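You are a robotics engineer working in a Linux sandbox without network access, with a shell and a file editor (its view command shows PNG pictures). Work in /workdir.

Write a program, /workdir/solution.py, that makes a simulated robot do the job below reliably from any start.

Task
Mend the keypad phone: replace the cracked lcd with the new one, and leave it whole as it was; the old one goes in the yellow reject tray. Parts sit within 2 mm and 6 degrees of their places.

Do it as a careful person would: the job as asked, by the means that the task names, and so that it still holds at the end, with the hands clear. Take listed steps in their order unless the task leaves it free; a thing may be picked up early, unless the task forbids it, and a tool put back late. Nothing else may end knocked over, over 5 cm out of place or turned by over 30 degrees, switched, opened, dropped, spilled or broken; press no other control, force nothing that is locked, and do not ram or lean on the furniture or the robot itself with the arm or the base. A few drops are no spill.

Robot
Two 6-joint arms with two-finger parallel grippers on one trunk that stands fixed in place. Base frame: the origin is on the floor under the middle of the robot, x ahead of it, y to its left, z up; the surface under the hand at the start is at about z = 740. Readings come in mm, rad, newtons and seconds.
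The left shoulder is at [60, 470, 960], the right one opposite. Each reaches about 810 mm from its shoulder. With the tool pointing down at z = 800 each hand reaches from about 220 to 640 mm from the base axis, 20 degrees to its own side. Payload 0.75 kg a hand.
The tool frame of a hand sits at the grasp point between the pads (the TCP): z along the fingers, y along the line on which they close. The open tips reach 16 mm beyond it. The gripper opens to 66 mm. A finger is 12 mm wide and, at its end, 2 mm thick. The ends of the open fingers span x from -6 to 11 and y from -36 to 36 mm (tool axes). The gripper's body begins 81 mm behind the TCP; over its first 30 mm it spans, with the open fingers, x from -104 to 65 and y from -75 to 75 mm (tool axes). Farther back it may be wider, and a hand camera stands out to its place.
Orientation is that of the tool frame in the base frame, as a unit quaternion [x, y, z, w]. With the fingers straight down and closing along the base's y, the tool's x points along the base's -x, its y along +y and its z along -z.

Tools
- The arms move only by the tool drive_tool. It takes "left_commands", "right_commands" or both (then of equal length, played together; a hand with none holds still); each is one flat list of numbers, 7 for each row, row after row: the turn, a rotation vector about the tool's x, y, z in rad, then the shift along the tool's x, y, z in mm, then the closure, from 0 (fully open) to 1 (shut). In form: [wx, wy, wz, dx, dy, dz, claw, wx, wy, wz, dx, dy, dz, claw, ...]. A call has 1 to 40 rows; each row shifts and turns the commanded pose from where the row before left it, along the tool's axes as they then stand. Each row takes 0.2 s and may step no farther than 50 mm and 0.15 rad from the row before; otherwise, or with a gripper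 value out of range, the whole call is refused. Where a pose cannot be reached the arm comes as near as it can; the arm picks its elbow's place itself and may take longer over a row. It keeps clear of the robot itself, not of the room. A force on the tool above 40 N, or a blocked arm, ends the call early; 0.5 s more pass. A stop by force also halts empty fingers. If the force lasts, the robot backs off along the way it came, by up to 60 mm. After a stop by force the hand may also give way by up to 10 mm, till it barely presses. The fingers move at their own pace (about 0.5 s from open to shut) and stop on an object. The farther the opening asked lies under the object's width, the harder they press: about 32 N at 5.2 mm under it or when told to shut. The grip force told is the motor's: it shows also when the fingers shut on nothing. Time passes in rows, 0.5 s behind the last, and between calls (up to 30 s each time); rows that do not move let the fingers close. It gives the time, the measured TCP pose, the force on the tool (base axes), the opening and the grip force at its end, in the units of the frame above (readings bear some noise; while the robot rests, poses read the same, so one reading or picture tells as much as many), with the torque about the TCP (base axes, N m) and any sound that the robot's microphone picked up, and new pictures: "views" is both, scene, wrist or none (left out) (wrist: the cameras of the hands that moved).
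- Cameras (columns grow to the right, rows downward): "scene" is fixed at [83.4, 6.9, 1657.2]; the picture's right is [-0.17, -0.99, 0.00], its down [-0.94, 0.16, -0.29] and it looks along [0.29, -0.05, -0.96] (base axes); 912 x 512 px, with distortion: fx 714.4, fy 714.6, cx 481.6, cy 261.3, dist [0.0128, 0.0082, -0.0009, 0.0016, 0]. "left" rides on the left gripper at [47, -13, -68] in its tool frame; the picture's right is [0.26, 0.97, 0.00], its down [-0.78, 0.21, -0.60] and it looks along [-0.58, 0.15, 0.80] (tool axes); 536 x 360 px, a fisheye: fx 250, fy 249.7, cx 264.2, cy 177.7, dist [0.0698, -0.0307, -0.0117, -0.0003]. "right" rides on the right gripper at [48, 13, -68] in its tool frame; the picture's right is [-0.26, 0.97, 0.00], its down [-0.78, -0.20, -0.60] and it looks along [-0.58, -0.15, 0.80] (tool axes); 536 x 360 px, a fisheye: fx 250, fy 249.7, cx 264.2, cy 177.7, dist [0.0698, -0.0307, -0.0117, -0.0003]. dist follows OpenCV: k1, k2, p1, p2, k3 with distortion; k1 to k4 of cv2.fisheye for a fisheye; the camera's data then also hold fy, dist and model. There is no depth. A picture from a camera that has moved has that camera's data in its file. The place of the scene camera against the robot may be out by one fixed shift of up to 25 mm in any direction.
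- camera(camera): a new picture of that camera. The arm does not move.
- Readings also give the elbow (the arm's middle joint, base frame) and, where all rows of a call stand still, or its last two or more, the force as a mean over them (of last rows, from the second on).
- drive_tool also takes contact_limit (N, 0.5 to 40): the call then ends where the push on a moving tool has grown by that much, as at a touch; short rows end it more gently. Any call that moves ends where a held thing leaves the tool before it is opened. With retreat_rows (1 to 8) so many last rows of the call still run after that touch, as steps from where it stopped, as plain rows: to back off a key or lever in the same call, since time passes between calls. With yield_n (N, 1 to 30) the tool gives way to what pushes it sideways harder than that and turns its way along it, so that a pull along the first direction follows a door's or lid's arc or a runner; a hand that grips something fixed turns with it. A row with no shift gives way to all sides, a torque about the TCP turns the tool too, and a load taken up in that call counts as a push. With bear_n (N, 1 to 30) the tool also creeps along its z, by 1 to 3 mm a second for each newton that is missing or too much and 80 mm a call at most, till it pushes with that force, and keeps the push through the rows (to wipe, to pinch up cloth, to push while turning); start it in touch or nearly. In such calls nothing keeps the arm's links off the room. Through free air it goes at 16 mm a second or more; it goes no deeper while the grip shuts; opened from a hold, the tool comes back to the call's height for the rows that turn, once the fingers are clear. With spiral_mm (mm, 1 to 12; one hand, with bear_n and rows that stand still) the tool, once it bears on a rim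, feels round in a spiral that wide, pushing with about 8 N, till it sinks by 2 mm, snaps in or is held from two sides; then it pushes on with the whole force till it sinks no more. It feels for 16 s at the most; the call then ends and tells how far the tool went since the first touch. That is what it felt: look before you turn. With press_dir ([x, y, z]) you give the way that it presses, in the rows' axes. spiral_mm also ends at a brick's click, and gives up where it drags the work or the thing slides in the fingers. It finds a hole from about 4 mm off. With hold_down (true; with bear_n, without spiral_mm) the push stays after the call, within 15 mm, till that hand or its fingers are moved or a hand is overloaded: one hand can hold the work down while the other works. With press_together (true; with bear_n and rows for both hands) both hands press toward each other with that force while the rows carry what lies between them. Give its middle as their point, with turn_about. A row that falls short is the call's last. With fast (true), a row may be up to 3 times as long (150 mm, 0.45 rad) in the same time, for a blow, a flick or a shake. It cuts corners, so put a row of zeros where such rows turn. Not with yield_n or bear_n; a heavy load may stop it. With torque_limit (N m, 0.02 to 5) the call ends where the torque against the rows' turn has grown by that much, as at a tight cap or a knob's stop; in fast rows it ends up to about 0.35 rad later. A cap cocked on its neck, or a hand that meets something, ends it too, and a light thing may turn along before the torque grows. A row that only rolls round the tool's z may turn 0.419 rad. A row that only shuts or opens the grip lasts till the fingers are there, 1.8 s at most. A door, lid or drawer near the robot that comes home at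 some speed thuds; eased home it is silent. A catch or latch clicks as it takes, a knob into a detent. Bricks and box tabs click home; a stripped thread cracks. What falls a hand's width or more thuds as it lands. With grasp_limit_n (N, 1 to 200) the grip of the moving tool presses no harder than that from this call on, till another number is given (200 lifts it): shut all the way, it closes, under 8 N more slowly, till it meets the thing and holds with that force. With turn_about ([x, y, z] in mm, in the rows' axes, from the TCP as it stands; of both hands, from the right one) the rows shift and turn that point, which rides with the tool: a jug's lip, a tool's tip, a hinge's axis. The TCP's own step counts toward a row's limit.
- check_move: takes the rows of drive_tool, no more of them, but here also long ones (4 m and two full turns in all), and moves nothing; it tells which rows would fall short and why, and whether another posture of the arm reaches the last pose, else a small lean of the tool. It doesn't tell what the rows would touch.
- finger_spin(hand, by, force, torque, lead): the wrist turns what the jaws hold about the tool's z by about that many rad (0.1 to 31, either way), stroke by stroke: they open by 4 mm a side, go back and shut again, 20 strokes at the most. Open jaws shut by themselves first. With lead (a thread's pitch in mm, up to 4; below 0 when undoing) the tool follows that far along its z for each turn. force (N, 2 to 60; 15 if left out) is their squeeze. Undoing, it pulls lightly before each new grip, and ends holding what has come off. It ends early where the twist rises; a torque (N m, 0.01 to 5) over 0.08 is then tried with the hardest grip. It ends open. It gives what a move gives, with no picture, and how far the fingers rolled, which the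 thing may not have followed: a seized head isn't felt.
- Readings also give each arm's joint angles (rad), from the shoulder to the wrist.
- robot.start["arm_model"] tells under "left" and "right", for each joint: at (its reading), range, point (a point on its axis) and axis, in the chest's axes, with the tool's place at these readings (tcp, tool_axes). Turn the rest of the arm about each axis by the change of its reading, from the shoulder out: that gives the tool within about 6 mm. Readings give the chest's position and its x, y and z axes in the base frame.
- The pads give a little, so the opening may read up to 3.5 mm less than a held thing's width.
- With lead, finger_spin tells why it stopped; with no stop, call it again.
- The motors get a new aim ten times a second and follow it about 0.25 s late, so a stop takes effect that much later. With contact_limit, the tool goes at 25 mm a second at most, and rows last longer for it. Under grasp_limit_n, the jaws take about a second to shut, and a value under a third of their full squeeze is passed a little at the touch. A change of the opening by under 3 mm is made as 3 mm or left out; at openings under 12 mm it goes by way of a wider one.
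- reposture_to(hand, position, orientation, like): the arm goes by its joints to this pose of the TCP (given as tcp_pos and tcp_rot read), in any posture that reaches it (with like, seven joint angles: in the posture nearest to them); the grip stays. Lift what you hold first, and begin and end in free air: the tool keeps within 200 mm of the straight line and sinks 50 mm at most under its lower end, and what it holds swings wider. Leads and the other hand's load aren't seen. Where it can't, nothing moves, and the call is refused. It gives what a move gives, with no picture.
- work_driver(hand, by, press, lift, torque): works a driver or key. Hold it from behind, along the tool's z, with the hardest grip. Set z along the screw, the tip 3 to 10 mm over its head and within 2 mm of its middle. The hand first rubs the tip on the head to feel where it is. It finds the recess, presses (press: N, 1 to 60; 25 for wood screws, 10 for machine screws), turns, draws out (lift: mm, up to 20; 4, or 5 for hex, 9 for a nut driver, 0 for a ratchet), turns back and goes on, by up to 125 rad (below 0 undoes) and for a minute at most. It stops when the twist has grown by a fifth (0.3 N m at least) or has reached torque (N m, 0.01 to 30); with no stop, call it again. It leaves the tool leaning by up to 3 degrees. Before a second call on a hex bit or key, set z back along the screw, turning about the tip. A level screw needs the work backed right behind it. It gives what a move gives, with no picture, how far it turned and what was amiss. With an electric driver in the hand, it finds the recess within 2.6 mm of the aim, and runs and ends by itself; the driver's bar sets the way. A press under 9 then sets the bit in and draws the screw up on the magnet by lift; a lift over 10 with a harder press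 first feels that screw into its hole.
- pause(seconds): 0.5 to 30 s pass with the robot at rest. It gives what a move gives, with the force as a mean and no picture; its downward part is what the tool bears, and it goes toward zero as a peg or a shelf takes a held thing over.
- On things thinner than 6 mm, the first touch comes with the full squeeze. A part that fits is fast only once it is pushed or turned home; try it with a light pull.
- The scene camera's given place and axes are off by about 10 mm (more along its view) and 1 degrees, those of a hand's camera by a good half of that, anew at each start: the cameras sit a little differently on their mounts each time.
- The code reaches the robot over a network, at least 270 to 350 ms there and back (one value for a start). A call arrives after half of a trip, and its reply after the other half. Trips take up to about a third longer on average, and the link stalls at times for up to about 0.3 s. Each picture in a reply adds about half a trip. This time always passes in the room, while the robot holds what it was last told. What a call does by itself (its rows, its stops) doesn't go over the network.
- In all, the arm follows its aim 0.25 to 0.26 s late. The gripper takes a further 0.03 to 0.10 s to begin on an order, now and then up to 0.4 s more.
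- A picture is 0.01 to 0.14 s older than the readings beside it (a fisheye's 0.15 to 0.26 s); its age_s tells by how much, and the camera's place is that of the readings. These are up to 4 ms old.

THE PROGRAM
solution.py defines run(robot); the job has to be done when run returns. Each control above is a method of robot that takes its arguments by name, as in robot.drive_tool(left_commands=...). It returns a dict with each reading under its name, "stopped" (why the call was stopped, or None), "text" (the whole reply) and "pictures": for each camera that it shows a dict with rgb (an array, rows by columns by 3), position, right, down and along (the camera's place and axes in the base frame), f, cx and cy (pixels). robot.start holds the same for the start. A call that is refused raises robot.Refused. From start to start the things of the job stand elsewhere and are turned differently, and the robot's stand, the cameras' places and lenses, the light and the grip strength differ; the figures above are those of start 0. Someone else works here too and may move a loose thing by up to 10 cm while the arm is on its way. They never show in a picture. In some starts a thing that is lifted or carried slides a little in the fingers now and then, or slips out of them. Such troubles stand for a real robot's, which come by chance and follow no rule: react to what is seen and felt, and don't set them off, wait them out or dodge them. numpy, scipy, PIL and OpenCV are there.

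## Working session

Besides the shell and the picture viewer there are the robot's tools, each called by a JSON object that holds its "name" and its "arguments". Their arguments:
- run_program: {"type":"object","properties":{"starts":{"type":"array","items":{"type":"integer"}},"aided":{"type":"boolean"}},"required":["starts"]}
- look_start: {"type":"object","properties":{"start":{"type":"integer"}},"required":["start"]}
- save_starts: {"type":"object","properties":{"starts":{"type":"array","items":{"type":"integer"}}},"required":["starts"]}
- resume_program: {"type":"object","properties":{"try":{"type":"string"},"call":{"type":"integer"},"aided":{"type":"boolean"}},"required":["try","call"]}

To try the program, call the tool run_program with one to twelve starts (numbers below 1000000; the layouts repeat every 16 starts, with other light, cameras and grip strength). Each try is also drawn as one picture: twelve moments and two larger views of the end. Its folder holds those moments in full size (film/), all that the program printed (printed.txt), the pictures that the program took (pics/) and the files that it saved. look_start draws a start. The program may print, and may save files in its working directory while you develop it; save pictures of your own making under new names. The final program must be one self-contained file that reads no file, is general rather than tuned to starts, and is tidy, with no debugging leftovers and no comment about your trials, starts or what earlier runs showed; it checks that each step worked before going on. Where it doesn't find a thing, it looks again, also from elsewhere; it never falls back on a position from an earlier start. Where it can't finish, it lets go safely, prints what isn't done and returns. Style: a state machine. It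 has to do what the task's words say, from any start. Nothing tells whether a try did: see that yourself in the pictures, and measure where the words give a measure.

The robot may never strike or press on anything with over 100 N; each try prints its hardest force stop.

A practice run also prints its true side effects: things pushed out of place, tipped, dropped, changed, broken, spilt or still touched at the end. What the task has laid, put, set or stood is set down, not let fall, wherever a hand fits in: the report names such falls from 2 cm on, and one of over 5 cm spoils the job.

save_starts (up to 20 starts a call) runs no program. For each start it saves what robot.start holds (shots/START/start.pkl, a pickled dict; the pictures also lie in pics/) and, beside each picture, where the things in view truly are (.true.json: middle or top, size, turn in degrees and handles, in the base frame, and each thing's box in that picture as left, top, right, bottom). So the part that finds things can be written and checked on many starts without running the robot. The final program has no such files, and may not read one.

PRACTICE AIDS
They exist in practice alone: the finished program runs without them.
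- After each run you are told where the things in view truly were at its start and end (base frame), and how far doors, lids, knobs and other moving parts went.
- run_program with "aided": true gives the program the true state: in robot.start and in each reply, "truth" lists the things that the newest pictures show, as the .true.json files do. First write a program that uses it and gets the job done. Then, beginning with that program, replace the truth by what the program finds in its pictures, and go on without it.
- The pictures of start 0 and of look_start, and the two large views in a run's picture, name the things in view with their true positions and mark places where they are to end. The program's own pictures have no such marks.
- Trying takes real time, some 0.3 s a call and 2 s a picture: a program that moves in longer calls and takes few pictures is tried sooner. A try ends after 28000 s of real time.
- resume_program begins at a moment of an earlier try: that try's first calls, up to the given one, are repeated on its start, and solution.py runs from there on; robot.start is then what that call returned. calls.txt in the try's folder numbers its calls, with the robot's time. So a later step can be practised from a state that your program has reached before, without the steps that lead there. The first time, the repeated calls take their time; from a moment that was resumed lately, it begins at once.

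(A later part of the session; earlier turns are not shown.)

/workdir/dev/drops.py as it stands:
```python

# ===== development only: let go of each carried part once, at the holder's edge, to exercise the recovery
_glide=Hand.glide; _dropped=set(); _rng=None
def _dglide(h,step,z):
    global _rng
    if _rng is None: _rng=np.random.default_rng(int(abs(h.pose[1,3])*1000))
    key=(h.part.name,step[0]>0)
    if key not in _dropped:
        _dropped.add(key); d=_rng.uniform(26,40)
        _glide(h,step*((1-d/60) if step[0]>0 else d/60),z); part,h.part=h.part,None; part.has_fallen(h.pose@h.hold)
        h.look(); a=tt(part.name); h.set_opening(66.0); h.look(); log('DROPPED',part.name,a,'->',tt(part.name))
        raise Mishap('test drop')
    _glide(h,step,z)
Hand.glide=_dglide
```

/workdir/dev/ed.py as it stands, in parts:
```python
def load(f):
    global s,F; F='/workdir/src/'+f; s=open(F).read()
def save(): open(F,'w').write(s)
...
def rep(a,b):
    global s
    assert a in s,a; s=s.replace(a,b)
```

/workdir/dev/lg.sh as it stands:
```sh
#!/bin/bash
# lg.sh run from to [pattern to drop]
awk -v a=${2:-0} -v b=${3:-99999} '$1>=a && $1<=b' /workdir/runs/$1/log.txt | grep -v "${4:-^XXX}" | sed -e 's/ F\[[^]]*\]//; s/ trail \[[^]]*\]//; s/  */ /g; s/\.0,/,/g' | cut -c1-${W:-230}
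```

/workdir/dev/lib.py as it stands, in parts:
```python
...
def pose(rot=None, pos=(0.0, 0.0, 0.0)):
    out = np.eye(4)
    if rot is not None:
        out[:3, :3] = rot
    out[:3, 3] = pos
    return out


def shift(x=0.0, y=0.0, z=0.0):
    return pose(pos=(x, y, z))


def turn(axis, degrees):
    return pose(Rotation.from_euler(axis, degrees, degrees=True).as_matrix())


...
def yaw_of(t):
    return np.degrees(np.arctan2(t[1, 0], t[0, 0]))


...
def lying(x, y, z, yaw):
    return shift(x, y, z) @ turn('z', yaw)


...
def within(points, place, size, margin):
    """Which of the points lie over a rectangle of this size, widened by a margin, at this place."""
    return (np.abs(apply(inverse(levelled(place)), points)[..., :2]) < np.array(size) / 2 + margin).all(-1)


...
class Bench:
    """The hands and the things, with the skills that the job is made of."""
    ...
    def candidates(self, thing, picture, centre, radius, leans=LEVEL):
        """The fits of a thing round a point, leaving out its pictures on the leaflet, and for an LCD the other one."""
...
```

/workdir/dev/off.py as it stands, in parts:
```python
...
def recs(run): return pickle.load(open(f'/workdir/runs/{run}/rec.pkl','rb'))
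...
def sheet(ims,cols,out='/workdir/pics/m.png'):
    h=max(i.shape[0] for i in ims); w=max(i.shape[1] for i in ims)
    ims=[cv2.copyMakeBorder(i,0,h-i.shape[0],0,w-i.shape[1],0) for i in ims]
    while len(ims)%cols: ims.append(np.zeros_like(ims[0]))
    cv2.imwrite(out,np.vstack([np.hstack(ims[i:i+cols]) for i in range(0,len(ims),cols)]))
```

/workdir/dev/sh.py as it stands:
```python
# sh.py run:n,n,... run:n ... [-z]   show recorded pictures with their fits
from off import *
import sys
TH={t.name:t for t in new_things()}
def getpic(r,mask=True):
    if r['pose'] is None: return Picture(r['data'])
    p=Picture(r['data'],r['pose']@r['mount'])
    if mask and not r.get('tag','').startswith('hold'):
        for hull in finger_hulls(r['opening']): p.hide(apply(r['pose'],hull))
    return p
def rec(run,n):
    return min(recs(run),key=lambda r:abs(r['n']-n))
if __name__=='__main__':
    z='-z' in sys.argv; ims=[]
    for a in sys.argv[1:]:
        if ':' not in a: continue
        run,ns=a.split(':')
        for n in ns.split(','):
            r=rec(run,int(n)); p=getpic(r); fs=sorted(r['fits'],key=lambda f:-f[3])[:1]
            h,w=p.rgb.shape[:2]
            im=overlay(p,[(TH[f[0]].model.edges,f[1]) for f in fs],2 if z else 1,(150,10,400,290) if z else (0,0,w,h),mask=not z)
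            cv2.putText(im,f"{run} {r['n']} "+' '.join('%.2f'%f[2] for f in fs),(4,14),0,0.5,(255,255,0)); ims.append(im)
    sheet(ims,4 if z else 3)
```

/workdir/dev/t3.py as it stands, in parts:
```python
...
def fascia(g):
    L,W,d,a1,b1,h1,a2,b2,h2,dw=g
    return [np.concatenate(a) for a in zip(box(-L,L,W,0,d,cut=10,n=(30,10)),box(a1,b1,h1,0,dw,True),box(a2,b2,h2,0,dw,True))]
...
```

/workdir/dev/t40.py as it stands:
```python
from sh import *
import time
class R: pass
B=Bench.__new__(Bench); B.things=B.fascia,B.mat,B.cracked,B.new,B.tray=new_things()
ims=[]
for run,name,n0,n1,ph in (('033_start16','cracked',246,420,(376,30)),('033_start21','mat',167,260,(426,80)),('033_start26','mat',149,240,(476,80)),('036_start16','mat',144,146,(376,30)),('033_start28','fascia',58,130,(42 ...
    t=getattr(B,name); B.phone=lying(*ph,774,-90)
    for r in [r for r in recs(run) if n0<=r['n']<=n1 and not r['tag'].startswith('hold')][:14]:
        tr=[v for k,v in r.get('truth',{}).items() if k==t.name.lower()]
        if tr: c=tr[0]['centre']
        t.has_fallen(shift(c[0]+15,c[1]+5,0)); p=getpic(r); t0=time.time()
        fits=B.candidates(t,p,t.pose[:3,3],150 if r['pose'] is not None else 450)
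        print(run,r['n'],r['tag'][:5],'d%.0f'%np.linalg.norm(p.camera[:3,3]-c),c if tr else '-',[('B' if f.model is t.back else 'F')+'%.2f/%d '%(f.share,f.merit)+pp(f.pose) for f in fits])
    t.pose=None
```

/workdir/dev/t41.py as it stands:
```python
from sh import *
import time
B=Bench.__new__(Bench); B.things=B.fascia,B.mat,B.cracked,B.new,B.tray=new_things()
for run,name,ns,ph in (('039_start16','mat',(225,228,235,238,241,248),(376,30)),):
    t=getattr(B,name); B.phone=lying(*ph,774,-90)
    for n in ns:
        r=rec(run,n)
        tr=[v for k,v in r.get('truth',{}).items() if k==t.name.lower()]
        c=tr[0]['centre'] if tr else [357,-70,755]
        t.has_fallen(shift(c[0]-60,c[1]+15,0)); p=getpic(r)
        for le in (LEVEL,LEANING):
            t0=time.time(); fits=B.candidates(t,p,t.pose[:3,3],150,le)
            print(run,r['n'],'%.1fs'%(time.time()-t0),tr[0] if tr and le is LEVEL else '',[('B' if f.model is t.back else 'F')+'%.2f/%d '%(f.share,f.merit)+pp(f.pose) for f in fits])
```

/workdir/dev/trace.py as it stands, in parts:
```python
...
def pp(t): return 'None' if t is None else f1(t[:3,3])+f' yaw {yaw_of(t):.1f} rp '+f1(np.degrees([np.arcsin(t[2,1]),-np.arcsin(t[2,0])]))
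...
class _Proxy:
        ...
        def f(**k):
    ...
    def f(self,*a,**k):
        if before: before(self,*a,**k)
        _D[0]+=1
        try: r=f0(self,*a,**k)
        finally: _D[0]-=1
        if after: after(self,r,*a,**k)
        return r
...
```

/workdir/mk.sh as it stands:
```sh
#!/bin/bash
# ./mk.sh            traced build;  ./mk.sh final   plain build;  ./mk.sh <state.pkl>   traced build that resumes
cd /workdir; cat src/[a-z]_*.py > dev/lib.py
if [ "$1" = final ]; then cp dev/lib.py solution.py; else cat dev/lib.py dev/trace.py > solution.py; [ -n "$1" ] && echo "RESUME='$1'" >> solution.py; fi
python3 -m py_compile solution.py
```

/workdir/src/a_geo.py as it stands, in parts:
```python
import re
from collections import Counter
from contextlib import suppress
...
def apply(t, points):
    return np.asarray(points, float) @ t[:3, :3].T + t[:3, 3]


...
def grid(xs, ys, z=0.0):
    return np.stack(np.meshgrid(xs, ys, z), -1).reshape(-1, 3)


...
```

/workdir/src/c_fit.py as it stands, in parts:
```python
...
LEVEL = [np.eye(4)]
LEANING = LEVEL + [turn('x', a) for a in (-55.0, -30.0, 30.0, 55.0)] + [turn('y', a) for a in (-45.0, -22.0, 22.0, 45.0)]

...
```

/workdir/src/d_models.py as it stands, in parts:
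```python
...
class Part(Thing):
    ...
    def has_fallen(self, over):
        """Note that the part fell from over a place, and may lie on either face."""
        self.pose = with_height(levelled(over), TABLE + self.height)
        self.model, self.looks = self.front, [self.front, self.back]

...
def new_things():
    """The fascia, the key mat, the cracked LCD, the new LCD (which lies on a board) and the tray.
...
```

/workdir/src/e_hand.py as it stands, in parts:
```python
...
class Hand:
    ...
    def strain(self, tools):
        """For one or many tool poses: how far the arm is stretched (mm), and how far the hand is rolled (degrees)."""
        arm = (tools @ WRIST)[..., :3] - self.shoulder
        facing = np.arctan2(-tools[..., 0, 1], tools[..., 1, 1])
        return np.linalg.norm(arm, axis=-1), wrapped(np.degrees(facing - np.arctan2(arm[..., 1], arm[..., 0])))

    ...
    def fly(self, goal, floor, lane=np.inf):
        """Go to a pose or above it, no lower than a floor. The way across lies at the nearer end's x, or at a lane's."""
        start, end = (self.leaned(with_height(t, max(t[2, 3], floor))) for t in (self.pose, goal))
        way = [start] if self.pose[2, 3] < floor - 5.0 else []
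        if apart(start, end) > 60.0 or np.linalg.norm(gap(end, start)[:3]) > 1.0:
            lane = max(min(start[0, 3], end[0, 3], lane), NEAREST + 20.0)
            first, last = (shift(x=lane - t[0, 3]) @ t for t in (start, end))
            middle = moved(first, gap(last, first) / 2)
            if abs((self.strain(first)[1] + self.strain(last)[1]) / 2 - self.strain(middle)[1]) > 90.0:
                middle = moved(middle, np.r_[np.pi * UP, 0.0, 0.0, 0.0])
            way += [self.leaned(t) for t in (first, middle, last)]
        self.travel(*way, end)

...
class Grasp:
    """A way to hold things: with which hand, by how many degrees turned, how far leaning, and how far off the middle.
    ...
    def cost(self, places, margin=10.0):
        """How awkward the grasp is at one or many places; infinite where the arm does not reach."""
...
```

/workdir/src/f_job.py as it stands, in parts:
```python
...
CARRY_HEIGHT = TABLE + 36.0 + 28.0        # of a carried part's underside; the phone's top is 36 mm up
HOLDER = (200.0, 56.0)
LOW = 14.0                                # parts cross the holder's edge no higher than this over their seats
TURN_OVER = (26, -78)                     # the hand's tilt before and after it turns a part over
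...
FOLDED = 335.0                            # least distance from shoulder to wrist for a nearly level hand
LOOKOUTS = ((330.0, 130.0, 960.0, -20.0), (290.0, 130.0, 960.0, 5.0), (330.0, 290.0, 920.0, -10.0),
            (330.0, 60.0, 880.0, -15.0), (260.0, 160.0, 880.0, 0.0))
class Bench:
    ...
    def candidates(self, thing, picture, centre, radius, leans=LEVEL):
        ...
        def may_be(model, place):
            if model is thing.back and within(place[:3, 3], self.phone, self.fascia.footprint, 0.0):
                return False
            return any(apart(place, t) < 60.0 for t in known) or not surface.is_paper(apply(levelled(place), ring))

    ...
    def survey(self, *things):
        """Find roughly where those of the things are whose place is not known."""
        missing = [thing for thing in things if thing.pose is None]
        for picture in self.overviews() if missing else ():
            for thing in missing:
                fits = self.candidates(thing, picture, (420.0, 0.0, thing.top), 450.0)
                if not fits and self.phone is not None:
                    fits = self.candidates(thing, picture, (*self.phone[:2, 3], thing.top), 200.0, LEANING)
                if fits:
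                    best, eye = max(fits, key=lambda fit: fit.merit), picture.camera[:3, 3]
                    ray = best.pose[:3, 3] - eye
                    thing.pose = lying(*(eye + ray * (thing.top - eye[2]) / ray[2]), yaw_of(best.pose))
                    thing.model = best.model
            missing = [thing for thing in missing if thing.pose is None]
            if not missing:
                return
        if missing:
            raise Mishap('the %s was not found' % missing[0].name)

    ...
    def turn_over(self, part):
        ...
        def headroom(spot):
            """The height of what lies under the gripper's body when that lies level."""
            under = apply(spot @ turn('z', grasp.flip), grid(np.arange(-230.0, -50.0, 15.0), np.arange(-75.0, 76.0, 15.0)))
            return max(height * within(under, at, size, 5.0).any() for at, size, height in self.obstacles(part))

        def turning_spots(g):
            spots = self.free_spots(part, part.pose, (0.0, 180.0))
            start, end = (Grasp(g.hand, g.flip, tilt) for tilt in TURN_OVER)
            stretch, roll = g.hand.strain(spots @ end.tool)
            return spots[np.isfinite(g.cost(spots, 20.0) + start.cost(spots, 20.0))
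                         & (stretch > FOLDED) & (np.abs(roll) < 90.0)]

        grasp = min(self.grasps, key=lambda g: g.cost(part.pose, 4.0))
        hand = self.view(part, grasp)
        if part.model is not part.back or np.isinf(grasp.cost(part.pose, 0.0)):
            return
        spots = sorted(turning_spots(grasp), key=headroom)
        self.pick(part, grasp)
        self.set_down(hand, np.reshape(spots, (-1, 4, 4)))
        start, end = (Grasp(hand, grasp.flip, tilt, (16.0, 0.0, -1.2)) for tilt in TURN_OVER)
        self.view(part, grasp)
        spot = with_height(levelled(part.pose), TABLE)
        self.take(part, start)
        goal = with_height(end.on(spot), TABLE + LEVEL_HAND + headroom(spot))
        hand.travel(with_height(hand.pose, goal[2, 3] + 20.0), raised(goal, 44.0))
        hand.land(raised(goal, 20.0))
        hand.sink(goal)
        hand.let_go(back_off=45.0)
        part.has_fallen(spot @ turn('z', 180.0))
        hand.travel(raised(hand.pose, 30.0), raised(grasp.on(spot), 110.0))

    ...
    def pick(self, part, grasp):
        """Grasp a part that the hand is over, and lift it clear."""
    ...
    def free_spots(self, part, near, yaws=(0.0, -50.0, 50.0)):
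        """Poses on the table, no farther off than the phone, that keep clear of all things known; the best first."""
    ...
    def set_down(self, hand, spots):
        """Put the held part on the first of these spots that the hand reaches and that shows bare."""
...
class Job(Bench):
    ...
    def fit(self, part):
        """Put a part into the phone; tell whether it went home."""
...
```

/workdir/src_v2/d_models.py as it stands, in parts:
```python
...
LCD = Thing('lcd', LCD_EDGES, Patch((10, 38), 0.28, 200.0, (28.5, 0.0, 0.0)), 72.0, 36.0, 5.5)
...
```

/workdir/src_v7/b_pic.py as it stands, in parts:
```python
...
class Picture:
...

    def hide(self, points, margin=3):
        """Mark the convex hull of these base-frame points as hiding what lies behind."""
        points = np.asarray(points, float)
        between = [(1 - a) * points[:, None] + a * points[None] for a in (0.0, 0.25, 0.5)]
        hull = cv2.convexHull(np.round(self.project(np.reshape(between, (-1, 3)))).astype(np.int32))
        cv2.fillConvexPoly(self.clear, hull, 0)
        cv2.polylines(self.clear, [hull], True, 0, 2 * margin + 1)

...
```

```bash
cd /workdir; python3 - <<'E'
exec(open('/workdir/dev/ed.py').read())
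load('b_pic.py')
rep('''    def hide(self, points, margin=3):''','''    def in_line(self, place, z):
        """The point at a height that lies in line with the camera and a place."""
        eye = self.camera[:3, 3]
        return eye + (place[:3, 3] - eye) * (z - eye[2]) / (place[2, 3] - eye[2])

    def hide(self, points, margin=3):''')
save()
load('f_job.py')
rep("""            if model is thing.back and within(place[:3, 3], self.phone, self.fascia.footprint, 0.0):
""","""            if model is thing.back and within(picture.in_line(place, self.fascia.top), self.phone, PHONE, 0.0):
""")
rep("""                    best, eye = max(fits, key=lambda fit: fit.merit), picture.camera[:3, 3]
                    ray = best.pose[:3, 3] - eye
                    thing.pose = lying(*(eye + ray * (thing.top - eye[2]) / ray[2]), yaw_of(best.pose))
                    thing.model = best.model
""","""                    best = max(fits, key=lambda fit: fit.merit)
                    thing.pose = lying(*picture.in_line(best.pose, thing.top), yaw_of(best.pose))
                    thing.model = best.model
""")
rep("HOLDER = (200.0, 56.0)\n","PHONE, HOLDER = (114.0, 50.0), (200.0, 56.0)\n")
save()
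E
./mk.sh; cd dev; python3 t41.py | cut -c1-20,140-; python3 t40.py | cut -c1-200 | grep -E "start26|start16" 
```

```text
039_start16 225 0.6s': [739.0, 771.0]} []
039_start16 225 4.6s
039_start16 228 0.6s': [739.0, 771.0]} ['B0.85/50 [365.0 -64.6 760.1] yaw 132.0 rp [-23.8 1.8]']
039_start16 228 3.4s
039_start16 235 1.6s': [739.0, 771.0]} []
039_start16 235 9.4s
039_start16 238 0.9s': [739.0, 771.0]} []
039_start16 238 6.1s
039_start16 241 1.7s': [739.0, 771.0]} []
039_start16 241 11.6
039_start16 246 1.7s
039_start16 246 4.9s
033_start16 246 crack d166 [291.0, 36.0, 742.0] ['B0.91/92 [288.0 51.5 740.6] yaw -55.4 rp [1.8 -3.0]']
033_start16 249 crack d223 [291.0, 36.0, 742.0] ['B0.90/82 [292.8 49.3 738.5] yaw -56.1 rp [5.0 -4.1]']
033_start16 252 crack d147 [291.0, 36.0, 742.0] ['B0.86/71 [287.5 49.7 740.0] yaw -54.5 rp [0.9 -9.5]']
033_start16 255 crack d200 [291.0, 36.0, 742.0] ['B0.93/94 [291.1 50.1 743.7] yaw -55.9 rp [3.0 -2.7]']
033_start16 258 crack d218 [291.0, 36.0, 742.0] []
033_start16 260 scene d1220 - []
033_start16 264  d277 [291.0, 36.0, 742.0] []
033_start16 267  d308 [291.0, 36.0, 742.0] []
033_start16 270  d301 [291.0, 36.0, 742.0] ['B0.99/100 [287.5 36.3 747.1] yaw -51.6 rp [-1.6 -2.3]']
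033_start16 273  d330 [291.0, 36.0, 742.0] ['B0.93/94 [307.5 44.0 741.8] yaw -55.4 rp [3.2 -3.0]']
033_start16 276  d341 [291.0, 36.0, 742.0] []
033_start16 279  d393 [291.0, 36.0, 742.0] []
033_start16 282  d189 [291.0, 36.0, 742.0] []
033_start16 285  d211 [291.0, 36.0, 742.0] []
033_start26 149 key m d156 [420.0, 109.0, 744.0] ['B1.00/64 [420.5 98.8 747.5] yaw -80.2 rp [1.1 -2.8]']
033_start26 152 key m d216 [420.0, 109.0, 744.0] ['B1.00/68 [422.6 98.3 750.2] yaw -80.4 rp [1.1 -2.8]']
033_start26 155 key m d146 [420.0, 109.0, 744.0] ['B1.00/51 [420.5 99.8 748.4] yaw 99.8 rp [-0.9 3.0]']
033_start26 158 key m d210 [420.0, 109.0, 744.0] ['B1.00/68 [422.5 97.7 746.8] yaw 99.7 rp [-1.0 3.0]']
033_start26 161 key m d202 [420.0, 109.0, 744.0] ['B1.00/68 [420.4 95.9 748.6] yaw 99.6 rp [-1.1 2.1]']
033_start26 163 scene d1223 - []
033_start26 167  d298 [420.0, 109.0, 744.0] ['B1.00/68 [414.7 91.5 753.5] yaw 99.1 rp [-0.6 2.9]']
033_start26 170  d376 [420.0, 109.0, 744.0] ['B1.00/68 [424.5 96.7 744.9] yaw 95.7 rp [2.5 -0.6]']
033_start26 173  d324 [420.0, 109.0, 744.0] []
033_start26 176  d398 [420.0, 109.0, 744.0] ['B1.00/68 [421.2 96.7 744.3] yaw -83.9 rp [-2.6 0.3]']
033_start26 179  d321 [420.0, 109.0, 744.0] ['B1.00/68 [421.5 99.6 760.9] yaw 99.6 rp [-1.5 2.5]']
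033_start26 182  d472 [420.0, 109.0, 744.0] []
033_start26 185  d240 [420.0, 109.0, 744.0] ['B1.00/51 [413.9 93.5 749.2] yaw -80.9 rp [0.7 -3.4]']
033_start26 188  d284 [420.0, 109.0, 744.0] ['B1.00/68 [425.1 94.5 744.0] yaw 95.4 rp [2.4 -0.4]']
036_start16 144  d140 [318.0, 1.0, 744.0] ['B1.00/61 [316.3 -3.3 749.1] yaw 91.9 rp [0.3 0.9]']
```

```bash
cd /workdir/dev; cat > t42.py <<'E'
from sh import *
import time
B=Bench.__new__(Bench); B.things=B.fascia,B.mat,B.cracked,B.new,B.tray=new_things()
UPR=[turn('x',a) for a in (-85.,85.)]
t=B.new; B.phone=lying(426,80,774,-90); ims=[]
for r in [r for r in recs('039_start21') if 722<=r['n']<=762]:
    t.has_fallen(shift(392,105,0)); p=getpic(r)
    t0=time.time(); fits=B.candidates(t,p,t.pose[:3,3],150,UPR)
    print(r['n'],'%.1fs'%(time.time()-t0),[('B' if f.model is t.back else 'F')+'%.2f/%d '%(f.share,f.merit)+pp(f.pose) for f in fits])
    if r['pose'] is not None:
        im=r['data']['rgb'][:,:,::-1].copy(); cv2.putText(im,f"{r['n']}",(4,14),0,0.5,(255,255,0)); ims.append(im)
sheet(ims[:9],3)
E
python3 t42.py; W=250 ./lg.sh 039_start21 722 762 'fly\|land'
```

```text
722 0.1s []
726 0.1s []
729 0.0s []
732 0.0s []
735 0.0s []
738 0.1s []
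740 0.0s []
744 2.3s ['F0.61/93 [371.3 125.8 747.2] yaw -83.9 rp [86.4 3.5]', 'B0.76/77 [388.1 123.2 733.9] yaw -87.7 rp [-75.4 -4.2]']
748 0.0s []
751 0.0s []
754 0.0s []
757 0.0s []
760 0.0s []
762 0.0s []
 722 DROPPED new LCD TRUE [392, 105, 781.0] y-90.0 t2 [777, 784.0] -> TRUE [377, 105, 758.0] y-80.0 t90 [740, 776.0]
 722 MISHAP test drop 
 722 ===== recover t 1327.6 wall 681 cpu 95
 723 lift l [391.5 115.6 818.2] op 65.8 by [-1.5 1.7 20.1][0.3 0.2 0.0]
 723 ===== fit_lcd t 1330.1 wall 682 cpu 95
 726 SIGHT new LCD 0.26/5x off inf [393.3 117.9 745.5] yaw -94.9 rp [0.0 -0.0] tips [1.5 0.3 68.0] TRUE [377, 105, 758.0] y-80.0 t90 [740, 776.0]
 729 SIGHT new LCD 0.21/-4x off inf [393.3 117.9 745.5] yaw -94.9 rp [0.0 -0.0] tips [-50.4 2.7 121.0] TRUE [377, 105, 758.0] y-80.0 t90 [740, 776.0]
 732 SIGHT new LCD 0.21/-4x off inf [393.3 117.9 745.5] yaw -94.9 rp [0.0 -0.0] tips [-27.4 0.3 49.5] TRUE [377, 105, 758.0] y-80.0 t90 [740, 776.0]
 735 SIGHT new LCD 0.24/-3x off inf [393.3 117.9 745.5] yaw -94.9 rp [0.0 -0.0] tips [16.3 43.0 117.2] TRUE [377, 105, 758.0] y-80.0 t90 [740, 776.0]
 738 SIGHT new LCD 0.22/-6x off inf [393.3 117.9 745.5] yaw -94.9 rp [0.0 -0.0] tips [16.0 -46.9 119.7] TRUE [377, 105, 758.0] y-80.0 t90 [740, 776.0]
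 738 MISHAP the new LCD is not where it was 
 738 ===== recover t 1355.3 wall 692 cpu 96
 738 ===== fit_lcd t 1355.3 wall 692 cpu 96
 744 survey S 0.44/60x S 0.42/21x S 0.98/99 S 0.17/-19x S 0.33/44x S 0.41/41x S 0.27/-30x S 0.76/77 L 0.40/58x L 0.76/65 new LCD[377.9 125.6 757.0] yaw -86.0 rp [0.0 -0.0]
 748 SIGHT new LCD(BACK) 0.27/-30x off inf [377.9 125.6 757.0] yaw -86.0 rp [0.0 -0.0] tips [-0.0 1.4 71.6] TRUE [377, 105, 758.0] y-80.0 t90 [740, 776.0]
 751 SIGHT new LCD(BACK) 0.17/-43x off inf [377.9 125.6 757.0] yaw -86.0 rp [0.0 -0.0] tips [-49.1 -0.3 120.3] TRUE [377, 105, 758.0] y-80.0 t90 [740, 776.0]
 754 SIGHT new LCD(BACK) 0.13/-62x off inf [377.9 125.6 757.0] yaw -86.0 rp [0.0 -0.0] tips [-26.8 1.0 50.6] TRUE [377, 105, 758.0] y-80.0 t90 [740, 776.0]
 757 SIGHT new LCD(BACK) 0.12/-57x off inf [377.9 125.6 757.0] yaw -86.0 rp [0.0 -0.0] tips [13.8 46.3 117.5] TRUE [377, 105, 758.0] y-80.0 t90 [740, 776.0]
 760 SIGHT new LCD(BACK) 0.35/-16x off inf [377.9 125.6 757.0] yaw -86.0 rp [0.0 -0.0] tips [16.0 -45.7 119.5] TRUE [377, 105, 758.0] y-80.0 t90 [740, 776.0]
 760 MISHAP the new LCD is not where it was 
 760 ===== recover t 1411.0 wall 731 cpu 107
 760 ===== fit_lcd t 1411.0 wall 731 cpu 107
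```

View /workdir/pics/m.png

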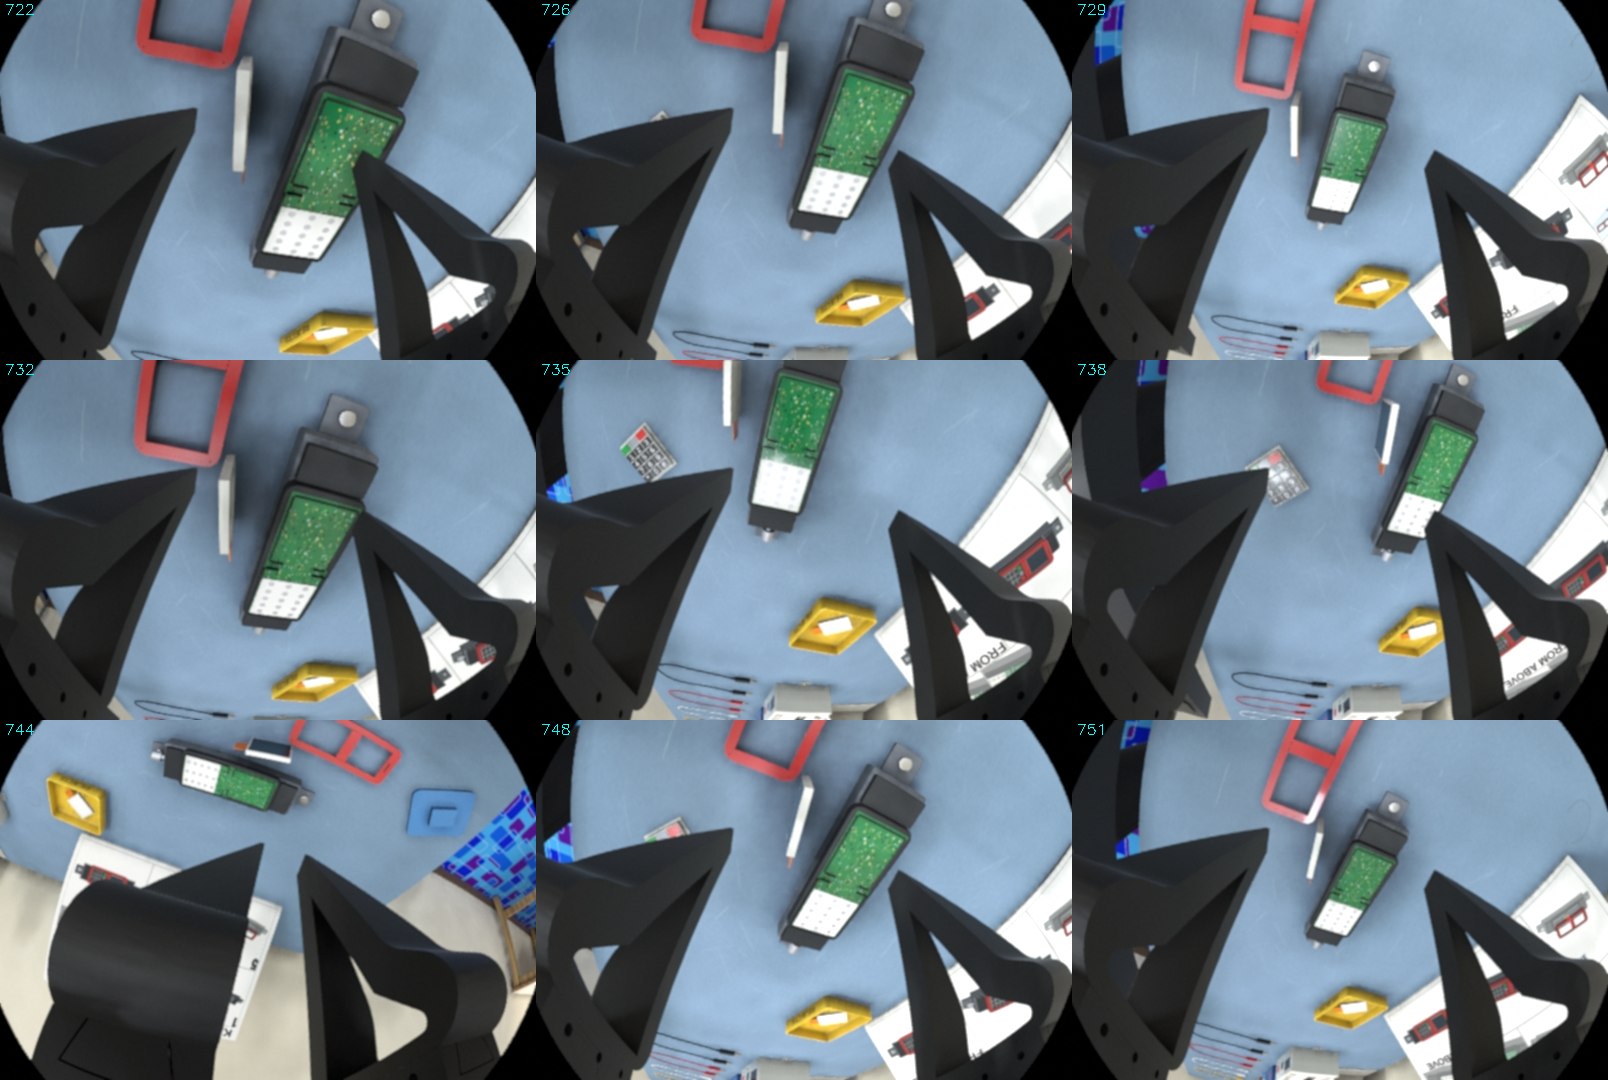

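```bash
cd /workdir; ./mk.sh final; awk 'length>120{print FILENAME": "FNR": "length}' src/*.py; python3 -m pyflakes solution.py 2>/dev/null || python3 - <<'E'
import ast,re
s=open('/workdir/solution.py').read(); t=ast.parse(s)
names=set()
for n in ast.walk(t):
    if isinstance(n,(ast.FunctionDef,ast.ClassDef)): names.add(n.name)
    if isinstance(n,ast.Name) and isinstance(n.ctx,ast.Store): names.add(n.id)
    if isinstance(n,ast.Attribute) and isinstance(n.ctx,ast.Store): names.add(n.attr)
    if isinstance(n,ast.arg): names.add(n.arg)
print([n for n in names if len(re.findall(r'\b'+n+r'\b',s))<2])
E
```

```text
src/c_fit.py: 70: 121
src/e_hand.py: 150: 121
src/f_job.py: 258: 123
['__add__', 'run', 'note_seat', 'fit_lcd', 'fit_mat', '__len__', 'fascia_off', 'mat_off', 'reject_lcd', 'prepare', 'fit_fascia']
```

```bash
cd /workdir; python3 - <<'E'
exec(open('/workdir/dev/ed.py').read())
load('a_geo.py')
rep('import re\nfrom collections','''"""Replace the cracked LCD of a keypad phone.

The job is a state machine (State, Job and run, at the end of the file): the fascia and the key mat
come off and are parked, the cracked LCD goes into the tray, and the new LCD, the mat and the fascia
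go in. Each step is checked by sight, sound or force, and is begun again if it did not work.

The arms' readings are some millimetres and degrees off, so each hand works by what its own camera
shows: edge models of the things are fitted to the pictures, and a part goes back to the pose that
the same hand, in the same posture, saw its seat at. Lengths are in mm, and poses are 4 x 4 matrices.
"""

import re
from collections''')
save()
load('c_fit.py')
rep("""LEANING = LEVEL + [turn('x', a) for a in (-55.0, -30.0, 30.0, 55.0)] + [turn('y', a) for a in (-45.0, -22.0, 22.0, 45.0)]""",
"""LEANING = LEVEL + [turn('x', a) for a in (-55, -30, 30, 55)] + [turn('y', a) for a in (-45, -22, 22, 45)]""")
save()
load('e_hand.py')
rep('''        """Go to a pose or above it, no lower than a floor. The way across lies at the nearer end's x, or at a lane's."""''',
'''        """Go to a pose or above it, no lower than a floor. It crosses at the nearer end's x, or at a lane's."""''')
save()
load('f_job.py')
rep("""            under = apply(spot @ turn('z', grasp.flip), grid(np.arange(-230.0, -50.0, 15.0), np.arange(-75.0, 76.0, 15.0)))
""","""            under = apply(spot @ turn('z', grasp.flip), UNDER_HAND)
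""")
rep("""LOOKOUTS = (""","""UNDER_HAND = grid(np.arange(-230.0, -50.0, 15.0), np.arange(-75.0, 76.0, 15.0))   # what it covers, from the part
LOOKOUTS = (""")
rep("""        def turning_spots(g):
            spots = self.free_spots(part, part.pose, (0.0, 180.0))
            start, end = (Grasp(g.hand, g.flip, tilt) for tilt in TURN_OVER)
            stretch, roll = g.hand.strain(spots @ end.tool)
            return spots[np.isfinite(g.cost(spots, 20.0) + start.cost(spots, 20.0))
                         & (stretch > FOLDED) & (np.abs(roll) < 90.0)]

""","")
rep("""        spots = sorted(turning_spots(grasp), key=headroom)
        self.pick(part, grasp)
        self.set_down(hand, np.reshape(spots, (-1, 4, 4)))
        start, end = (Grasp(hand, grasp.flip, tilt, (16.0, 0.0, -1.2)) for tilt in TURN_OVER)
""","""        start, end = (Grasp(hand, grasp.flip, tilt, (16.0, 0.0, -1.2)) for tilt in TURN_OVER)
        spots = self.free_spots(part, part.pose, (0.0, 180.0))
        stretch, roll = hand.strain(spots @ end.tool)
        spots = spots[np.isfinite(start.cost(spots, 20.0)) & (stretch > FOLDED) & (np.abs(roll) < 90.0)]
        self.pick(part, grasp)
        self.set_down(hand, spots[np.argsort([headroom(spot) for spot in spots], kind='stable')])
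""")
save()
E
./mk.sh; awk 'length>120{print FILENAME": "FNR": "length}' src/*.py; python3 -c "
import numpy as np
s=np.zeros((0,4,4)); print(s[np.argsort([],kind='stable')].shape)"; cat dev/drops.py >> solution.py
```

```text
(0, 4, 4)
```

{"name": "run_program", "arguments": {"starts": [17,18,19,20,22,25], "aided": true}}

```text
start 17: the program ran to its end; ended at 818 s after 449 calls; force stops 10, the hardest at 47 N; side effects: none; picture: runs/040_start17/film.png
truly, at the start (base frame, mm): key mat middle [376.0, 53.0, 772.0], turned -90.0 degrees; keypad phone body middle [376.0, 80.0, 764.0], turned -90.0 degrees; new lcd middle [278.0, 168.0, 754.0], turned -66.0 degrees; fascia middle [376.0, 80.0, 770.0], turned -90.0 degrees; cracked lcd middle [376.0, 100.0, 770.0], turned -90.0 degrees; yellow reject tray top [351.0, -85.0, 744.0], turned -116.0 degrees; reject tray middle [351.0, -85.0, 751.0], turned -116.0 degrees; spares board middle [275.0, 174.0, 746.0], turned -66.0 degrees; keypad leaflet middle [614.0, 11.0, 873.0], turned -84.0 degrees; black test plug middle [395.0, -420.0, 745.0], turned -90.0 degrees
truly, at the end (base frame, mm): key mat middle [324.0, 49.0, 753.0], turned 30.0 degrees; keypad phone body middle [376.0, 80.0, 764.0], turned -90.0 degrees; cracked lcd middle [376.0, 100.0, 770.0], turned -90.0 degrees; yellow reject tray top [351.0, -85.0, 744.0], turned -116.0 degrees; black test lead middle [268.0, -470.0, 742.0]; black test plug middle [395.0, -420.0, 745.0], turned -90.0 degrees; black test plug middle [395.0, -520.0, 745.0], turned -90.0 degrees; spares board middle [275.0, 174.0, 746.0], turned -66.0 degrees; supply switch middle [536.0, -503.0, 817.0], slid to 0.0 (shut 0.0, open 14.0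)
truly, parts that move: supply switch slides from 0 (shut) to 14 (open) mm: 0 at the start, 0 to 0 on the way, 0 at the end
While trying to take the fascia off: test drop.
While trying to take the fascia off: the fascia leaned on something.
While trying to take the key mat off: test drop.
While trying to take the key mat off: the key mat lay on its face.
While trying to take the key mat off: the key mat leaned on something.
While trying to take the key mat off: the key mat lay on its face.
While trying to take the key mat off: the key mat has moved.
While trying to take the key mat off: the fingers did not get round the key mat.
While trying to take the key mat off: the left arm was stopped on its way.
While trying to take the key mat off: the left arm was stopped on its way.
While trying to take the key mat off: the left arm was stopped on its way.
While trying to take the key mat off: the left arm was stopped on its way.
While trying to take the key mat off: the left arm was stopped on its way.
While trying to take the key mat off: the left arm was stopped on its way.
Not done: take the key mat off; see where the LCD sits; put the cracked LCD in the tray; fit the new LCD; fit the key mat; fit the fascia.

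start 18: the program ran to its end; ended at 1187 s after 666 calls; force stops 0; side effects: none; picture: runs/040_start18/film.png
truly, at the start (base frame, mm): key mat middle [376.0, -47.0, 772.0], turned -90.0 degrees; keypad phone body middle [376.0, -20.0, 764.0], turned -90.0 degrees; new lcd middle [397.0, 142.0, 754.0], turned -53.0 degrees; fascia middle [376.0, -20.0, 770.0], turned -90.0 degrees; cracked lcd middle [376.0, 0.0, 770.0], turned -90.0 degrees; yellow reject tray top [320.0, -284.0, 744.0], turned -88.0 degrees; reject tray middle [320.0, -284.0, 751.0], turned -88.0 degrees; keypad leaflet middle [594.0, -58.0, 873.0], turned -94.0 degrees; spares board middle [393.0, 147.0, 746.0], turned -53.0 degrees; black test plug middle [395.0, -520.0, 745.0], turned -90.0 degrees
truly, at the end (base frame, mm): key mat middle [376.0, -46.0, 772.0], turned -90.0 degrees; keypad phone body middle [376.0, -20.0, 764.0], turned -90.0 degrees; new lcd middle [376.0, 0.0, 770.0], turned -90.0 degrees; fascia middle [376.0, -20.0, 770.0], turned -90.0 degrees; cracked lcd middle [319.0, -278.0, 746.0], turned -133.0 degrees; yellow reject tray top [320.0, -284.0, 744.0], turned -88.0 degrees; black test lead middle [268.0, -570.0, 742.0]; reject tray middle [320.0, -284.0, 751.0], turned -88.0 degrees; black test plug middle [395.0, -520.0, 745.0], turned -90.0 degrees; black test plug middle [395.0, -620.0, 745.0], turned -90.0 degrees; supply switch middle [536.0, -603.0, 817.0], slid to 0.0 (shut 0.0, open 14.0); spares board middle [393.0, 147.0, 746.0], turned -53.0 degrees
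truly, parts that move: supply switch slides from 0 (shut) to 14 (open) mm: 0 at the start, 0 to 0 on the way, 0 at the end
While trying to take the fascia off: test drop.
While trying to take the fascia off: the fascia leaned on something.
While trying to take the key mat off: test drop.
While trying to take the key mat off: the key mat leaned on something.
While trying to put the cracked LCD in the tray: test drop.
While trying to fit the new LCD: test drop.
While trying to fit the new LCD: the new LCD lay on its face.
While trying to fit the key mat: test drop.
While trying to fit the key mat: the key mat leaned on something.
While trying to fit the fascia: test drop.
While trying to fit the fascia: the fascia leaned on something.
The phone is mended.

start 19: the program ran to its end; ended at 1714 s after 1019 calls; force stops 0; side effects: none; picture: runs/040_start19/film.png
truly, at the start (base frame, mm): key mat middle [376.0, 104.0, 772.0], turned -90.0 degrees; keypad phone body middle [376.0, 130.0, 764.0], turned -90.0 degrees; new lcd middle [333.0, 344.0, 754.0], turned -120.0 degrees; fascia middle [376.0, 130.0, 770.0], turned -90.0 degrees; cracked lcd middle [376.0, 150.0, 770.0], turned -90.0 degrees; yellow reject tray top [373.0, -145.0, 744.0], turned -121.0 degrees; reject tray middle [373.0, -145.0, 751.0], turned -121.0 degrees; keypad leaflet middle [638.0, 38.0, 873.0], turned -106.0 degrees; spares board middle [337.0, 350.0, 746.0], turned -120.0 degrees; black test plug middle [395.0, -370.0, 745.0], turned -90.0 degrees
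truly, at the end (base frame, mm): key mat middle [376.0, 103.0, 772.0], turned -90.0 degrees; keypad phone body middle [376.0, 130.0, 764.0], turned -90.0 degrees; new lcd middle [376.0, 150.0, 770.0], turned -90.0 degrees; fascia middle [376.0, 130.0, 770.0], turned -90.0 degrees; cracked lcd middle [379.0, -150.0, 746.0], turned -61.0 degrees; yellow reject tray top [373.0, -146.0, 744.0], turned -121.0 degrees; black test lead middle [268.0, -420.0, 742.0]; spares board middle [360.0, 395.0, 746.0], turned -94.0 degrees; black test plug middle [395.0, -470.0, 745.0], turned -90.0 degrees; black test plug middle [395.0, -370.0, 745.0], turned -90.0 degrees; supply switch middle [536.0, -453.0, 817.0], slid to 0.0 (shut 0.0, open 14.0); reject tray middle [373.0, -146.0, 751.0], turned -121.0 degrees
truly, parts that move: supply switch slides from 0 (shut) to 14 (open) mm: 0 at the start, 0 to 0 on the way, 0 at the end
While trying to take the fascia off: test drop.
While trying to take the fascia off: the fascia leaned on something.
While trying to take the key mat off: test drop.
While trying to take the key mat off: the key mat leaned on something.
While trying to put the cracked LCD in the tray: test drop.
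While trying to put the cracked LCD in the tray: the cracked LCD was hemmed in and had to be drawn clear.
While trying to put the cracked LCD in the tray: the cracked LCD was hemmed in and had to be drawn clear.
While trying to put the cracked LCD in the tray: the cracked LCD was hemmed in and had to be drawn clear.
While trying to put the cracked LCD in the tray: the cracked LCD was hemmed in and had to be drawn clear.
While trying to fit the new LCD: test drop.
While trying to fit the new LCD: the new LCD was hemmed in and had to be drawn clear.
While trying to fit the new LCD: the new LCD was hemmed in and had to be drawn clear.
While trying to fit the new LCD: the new LCD was hemmed in and had to be drawn clear.
While trying to fit the new LCD: the new LCD was hemmed in and had to be drawn clear.
While trying to fit the new LCD: the new LCD lay on its face.
While trying to fit the key mat: test drop.
While trying to fit the key mat: the key mat has moved.
While trying to fit the key mat: the key mat has moved.
While trying to fit the key mat: the key mat has moved.
While trying to fit the key mat: the key mat leaned on something.
While trying to fit the fascia: test drop.
While trying to fit the fascia: the fascia leaned on something.
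The phone is mended.

start 20: the program ran to its end; ended at 370 s after 212 calls; force stops 0; side effects: none; picture: runs/040_start20/film.png
truly, at the start (base frame, mm): key mat middle [426.0, -46.0, 772.0], turned -90.0 degrees; keypad phone body middle [426.0, -20.0, 764.0], turned -90.0 degrees; new lcd middle [352.0, 119.0, 754.0], turned -58.0 degrees; fascia middle [426.0, -20.0, 770.0], turned -90.0 degrees; cracked lcd middle [426.0, 0.0, 770.0], turned -90.0 degrees; yellow reject tray top [425.0, -213.0, 744.0], turned -59.0 degrees; spares board middle [348.0, 125.0, 746.0], turned -58.0 degrees; reject tray middle [425.0, -213.0, 751.0], turned -59.0 degrees; keypad leaflet middle [707.0, -92.0, 873.0], turned -75.0 degrees
truly, at the end (base frame, mm): 
truly, parts that move: supply switch slides from 0 (shut) to 14 (open) mm: 0 at the start, 0 to 0 on the way, 0 at the end
While trying to take the fascia off: test drop.
While trying to take the fascia off: the fascia leaned on something.
While trying to take the key mat off: test drop.
Cannot take the key mat off: there is no free spot for the key mat.
Not done: take the key mat off; see where the LCD sits; put the cracked LCD in the tray; fit the new LCD; fit the key mat; fit the fascia.

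start 22: the program ran to its end; ended at 381 s after 204 calls; force stops 0; side effects: none; picture: runs/040_start22/film.png
truly, at the start (base frame, mm): key mat middle [376.0, 3.0, 772.0], turned -90.0 degrees; keypad phone body middle [376.0, 30.0, 764.0], turned -90.0 degrees; new lcd middle [333.0, 262.0, 754.0], turned -126.0 degrees; fascia middle [376.0, 30.0, 770.0], turned -90.0 degrees; cracked lcd middle [376.0, 50.0, 770.0], turned -90.0 degrees; yellow reject tray top [346.0, -138.0, 744.0], turned -99.0 degrees; reject tray middle [346.0, -138.0, 751.0], turned -99.0 degrees; spares board middle [337.0, 267.0, 746.0], turned -126.0 degrees; keypad leaflet middle [593.0, 45.0, 873.0], turned -97.0 degrees; black test plug middle [395.0, -470.0, 745.0], turned -90.0 degrees
truly, at the end (base frame, mm): key mat middle [296.0, 10.0, 744.0], turned -102.0 degrees; keypad phone body middle [376.0, 30.0, 764.0], turned -90.0 degrees; new lcd middle [333.0, 262.0, 754.0], turned -126.0 degrees; fascia middle [272.0, 150.0, 743.0], turned -90.0 degrees; cracked lcd middle [376.0, 50.0, 770.0], turned -90.0 degrees; yellow reject tray top [346.0, -138.0, 744.0], turned -99.0 degrees; black test lead middle [268.0, -520.0, 742.0]; black test plug middle [395.0, -470.0, 745.0], turned -90.0 degrees; spares board middle [337.0, 267.0, 746.0], turned -126.0 degrees; black test plug middle [395.0, -570.0, 745.0], turned -90.0 degrees; supply switch middle [536.0, -553.0, 817.0], slid to 0.0 (shut 0.0, open 14.0); reject tray middle [346.0, -138.0, 751.0], turned -99.0 degrees
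truly, parts that move: supply switch slides from 0 (shut) to 14 (open) mm: 0 at the start, 0 to 0 on the way, 0 at the end
While trying to take the fascia off: test drop.
While trying to take the fascia off: the fascia leaned on something.
While trying to take the key mat off: test drop.
Cannot take the key mat off: there is no free spot for the key mat.
Not done: take the key mat off; see where the LCD sits; put the cracked LCD in the tray; fit the new LCD; fit the key mat; fit the fascia.

start 25: the program ran to its end; ended at 416 s after 234 calls; force stops 0; side effects: none; picture: runs/040_start25/film.png
truly, at the start (base frame, mm): key mat middle [376.0, 54.0, 772.0], turned -90.0 degrees; keypad phone body middle [376.0, 80.0, 764.0], turned -90.0 degrees; new lcd middle [323.0, 258.0, 754.0], turned -74.0 degrees; fascia middle [376.0, 80.0, 770.0], turned -90.0 degrees; cracked lcd middle [376.0, 100.0, 770.0], turned -90.0 degrees; yellow reject tray top [342.0, -118.0, 744.0], turned -74.0 degrees; spares board middle [321.0, 265.0, 746.0], turned -74.0 degrees; reject tray middle [342.0, -118.0, 751.0], turned -74.0 degrees
truly, at the end (base frame, mm): key mat middle [292.0, 19.0, 744.0], turned 84.0 degrees; keypad phone body middle [376.0, 80.0, 764.0], turned -90.0 degrees; new lcd middle [323.0, 258.0, 754.0], turned -74.0 degrees; fascia middle [287.0, 133.0, 743.0], turned -92.0 degrees; cracked lcd middle [376.0, 100.0, 770.0], turned -90.0 degrees; yellow reject tray top [342.0, -118.0, 744.0], turned -74.0 degrees; black test lead middle [268.0, -470.0, 742.0]; black test plug middle [395.0, -420.0, 745.0], turned -90.0 degrees; black test plug middle [395.0, -520.0, 745.0], turned -90.0 degrees; spares board middle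 [321.0, 265.0, 746.0], turned -74.0 degrees; supply switch middle [536.0, -503.0, 817.0], slid to 0.0 (shut 0.0, open 14.0); reject tray middle [342.0, -118.0, 751.0], turned -74.0 degrees
truly, parts that move: supply switch slides from 0 (shut) to 14 (open) mm: 0 at the start, 0 to 0 on the way, 0 at the end
While trying to take the fascia off: test drop.
While trying to take the fascia off: the fascia leaned on something.
While trying to take the key mat off: test drop.
While trying to take the key mat off: the key mat sits badly in the fingers.
Cannot take the key mat off: there is no free spot for the key mat.
Not done: take the key mat off; see where the LCD sits; put the cracked LCD in the tray; fit the new LCD; fit the key mat; fit the fascia.
```

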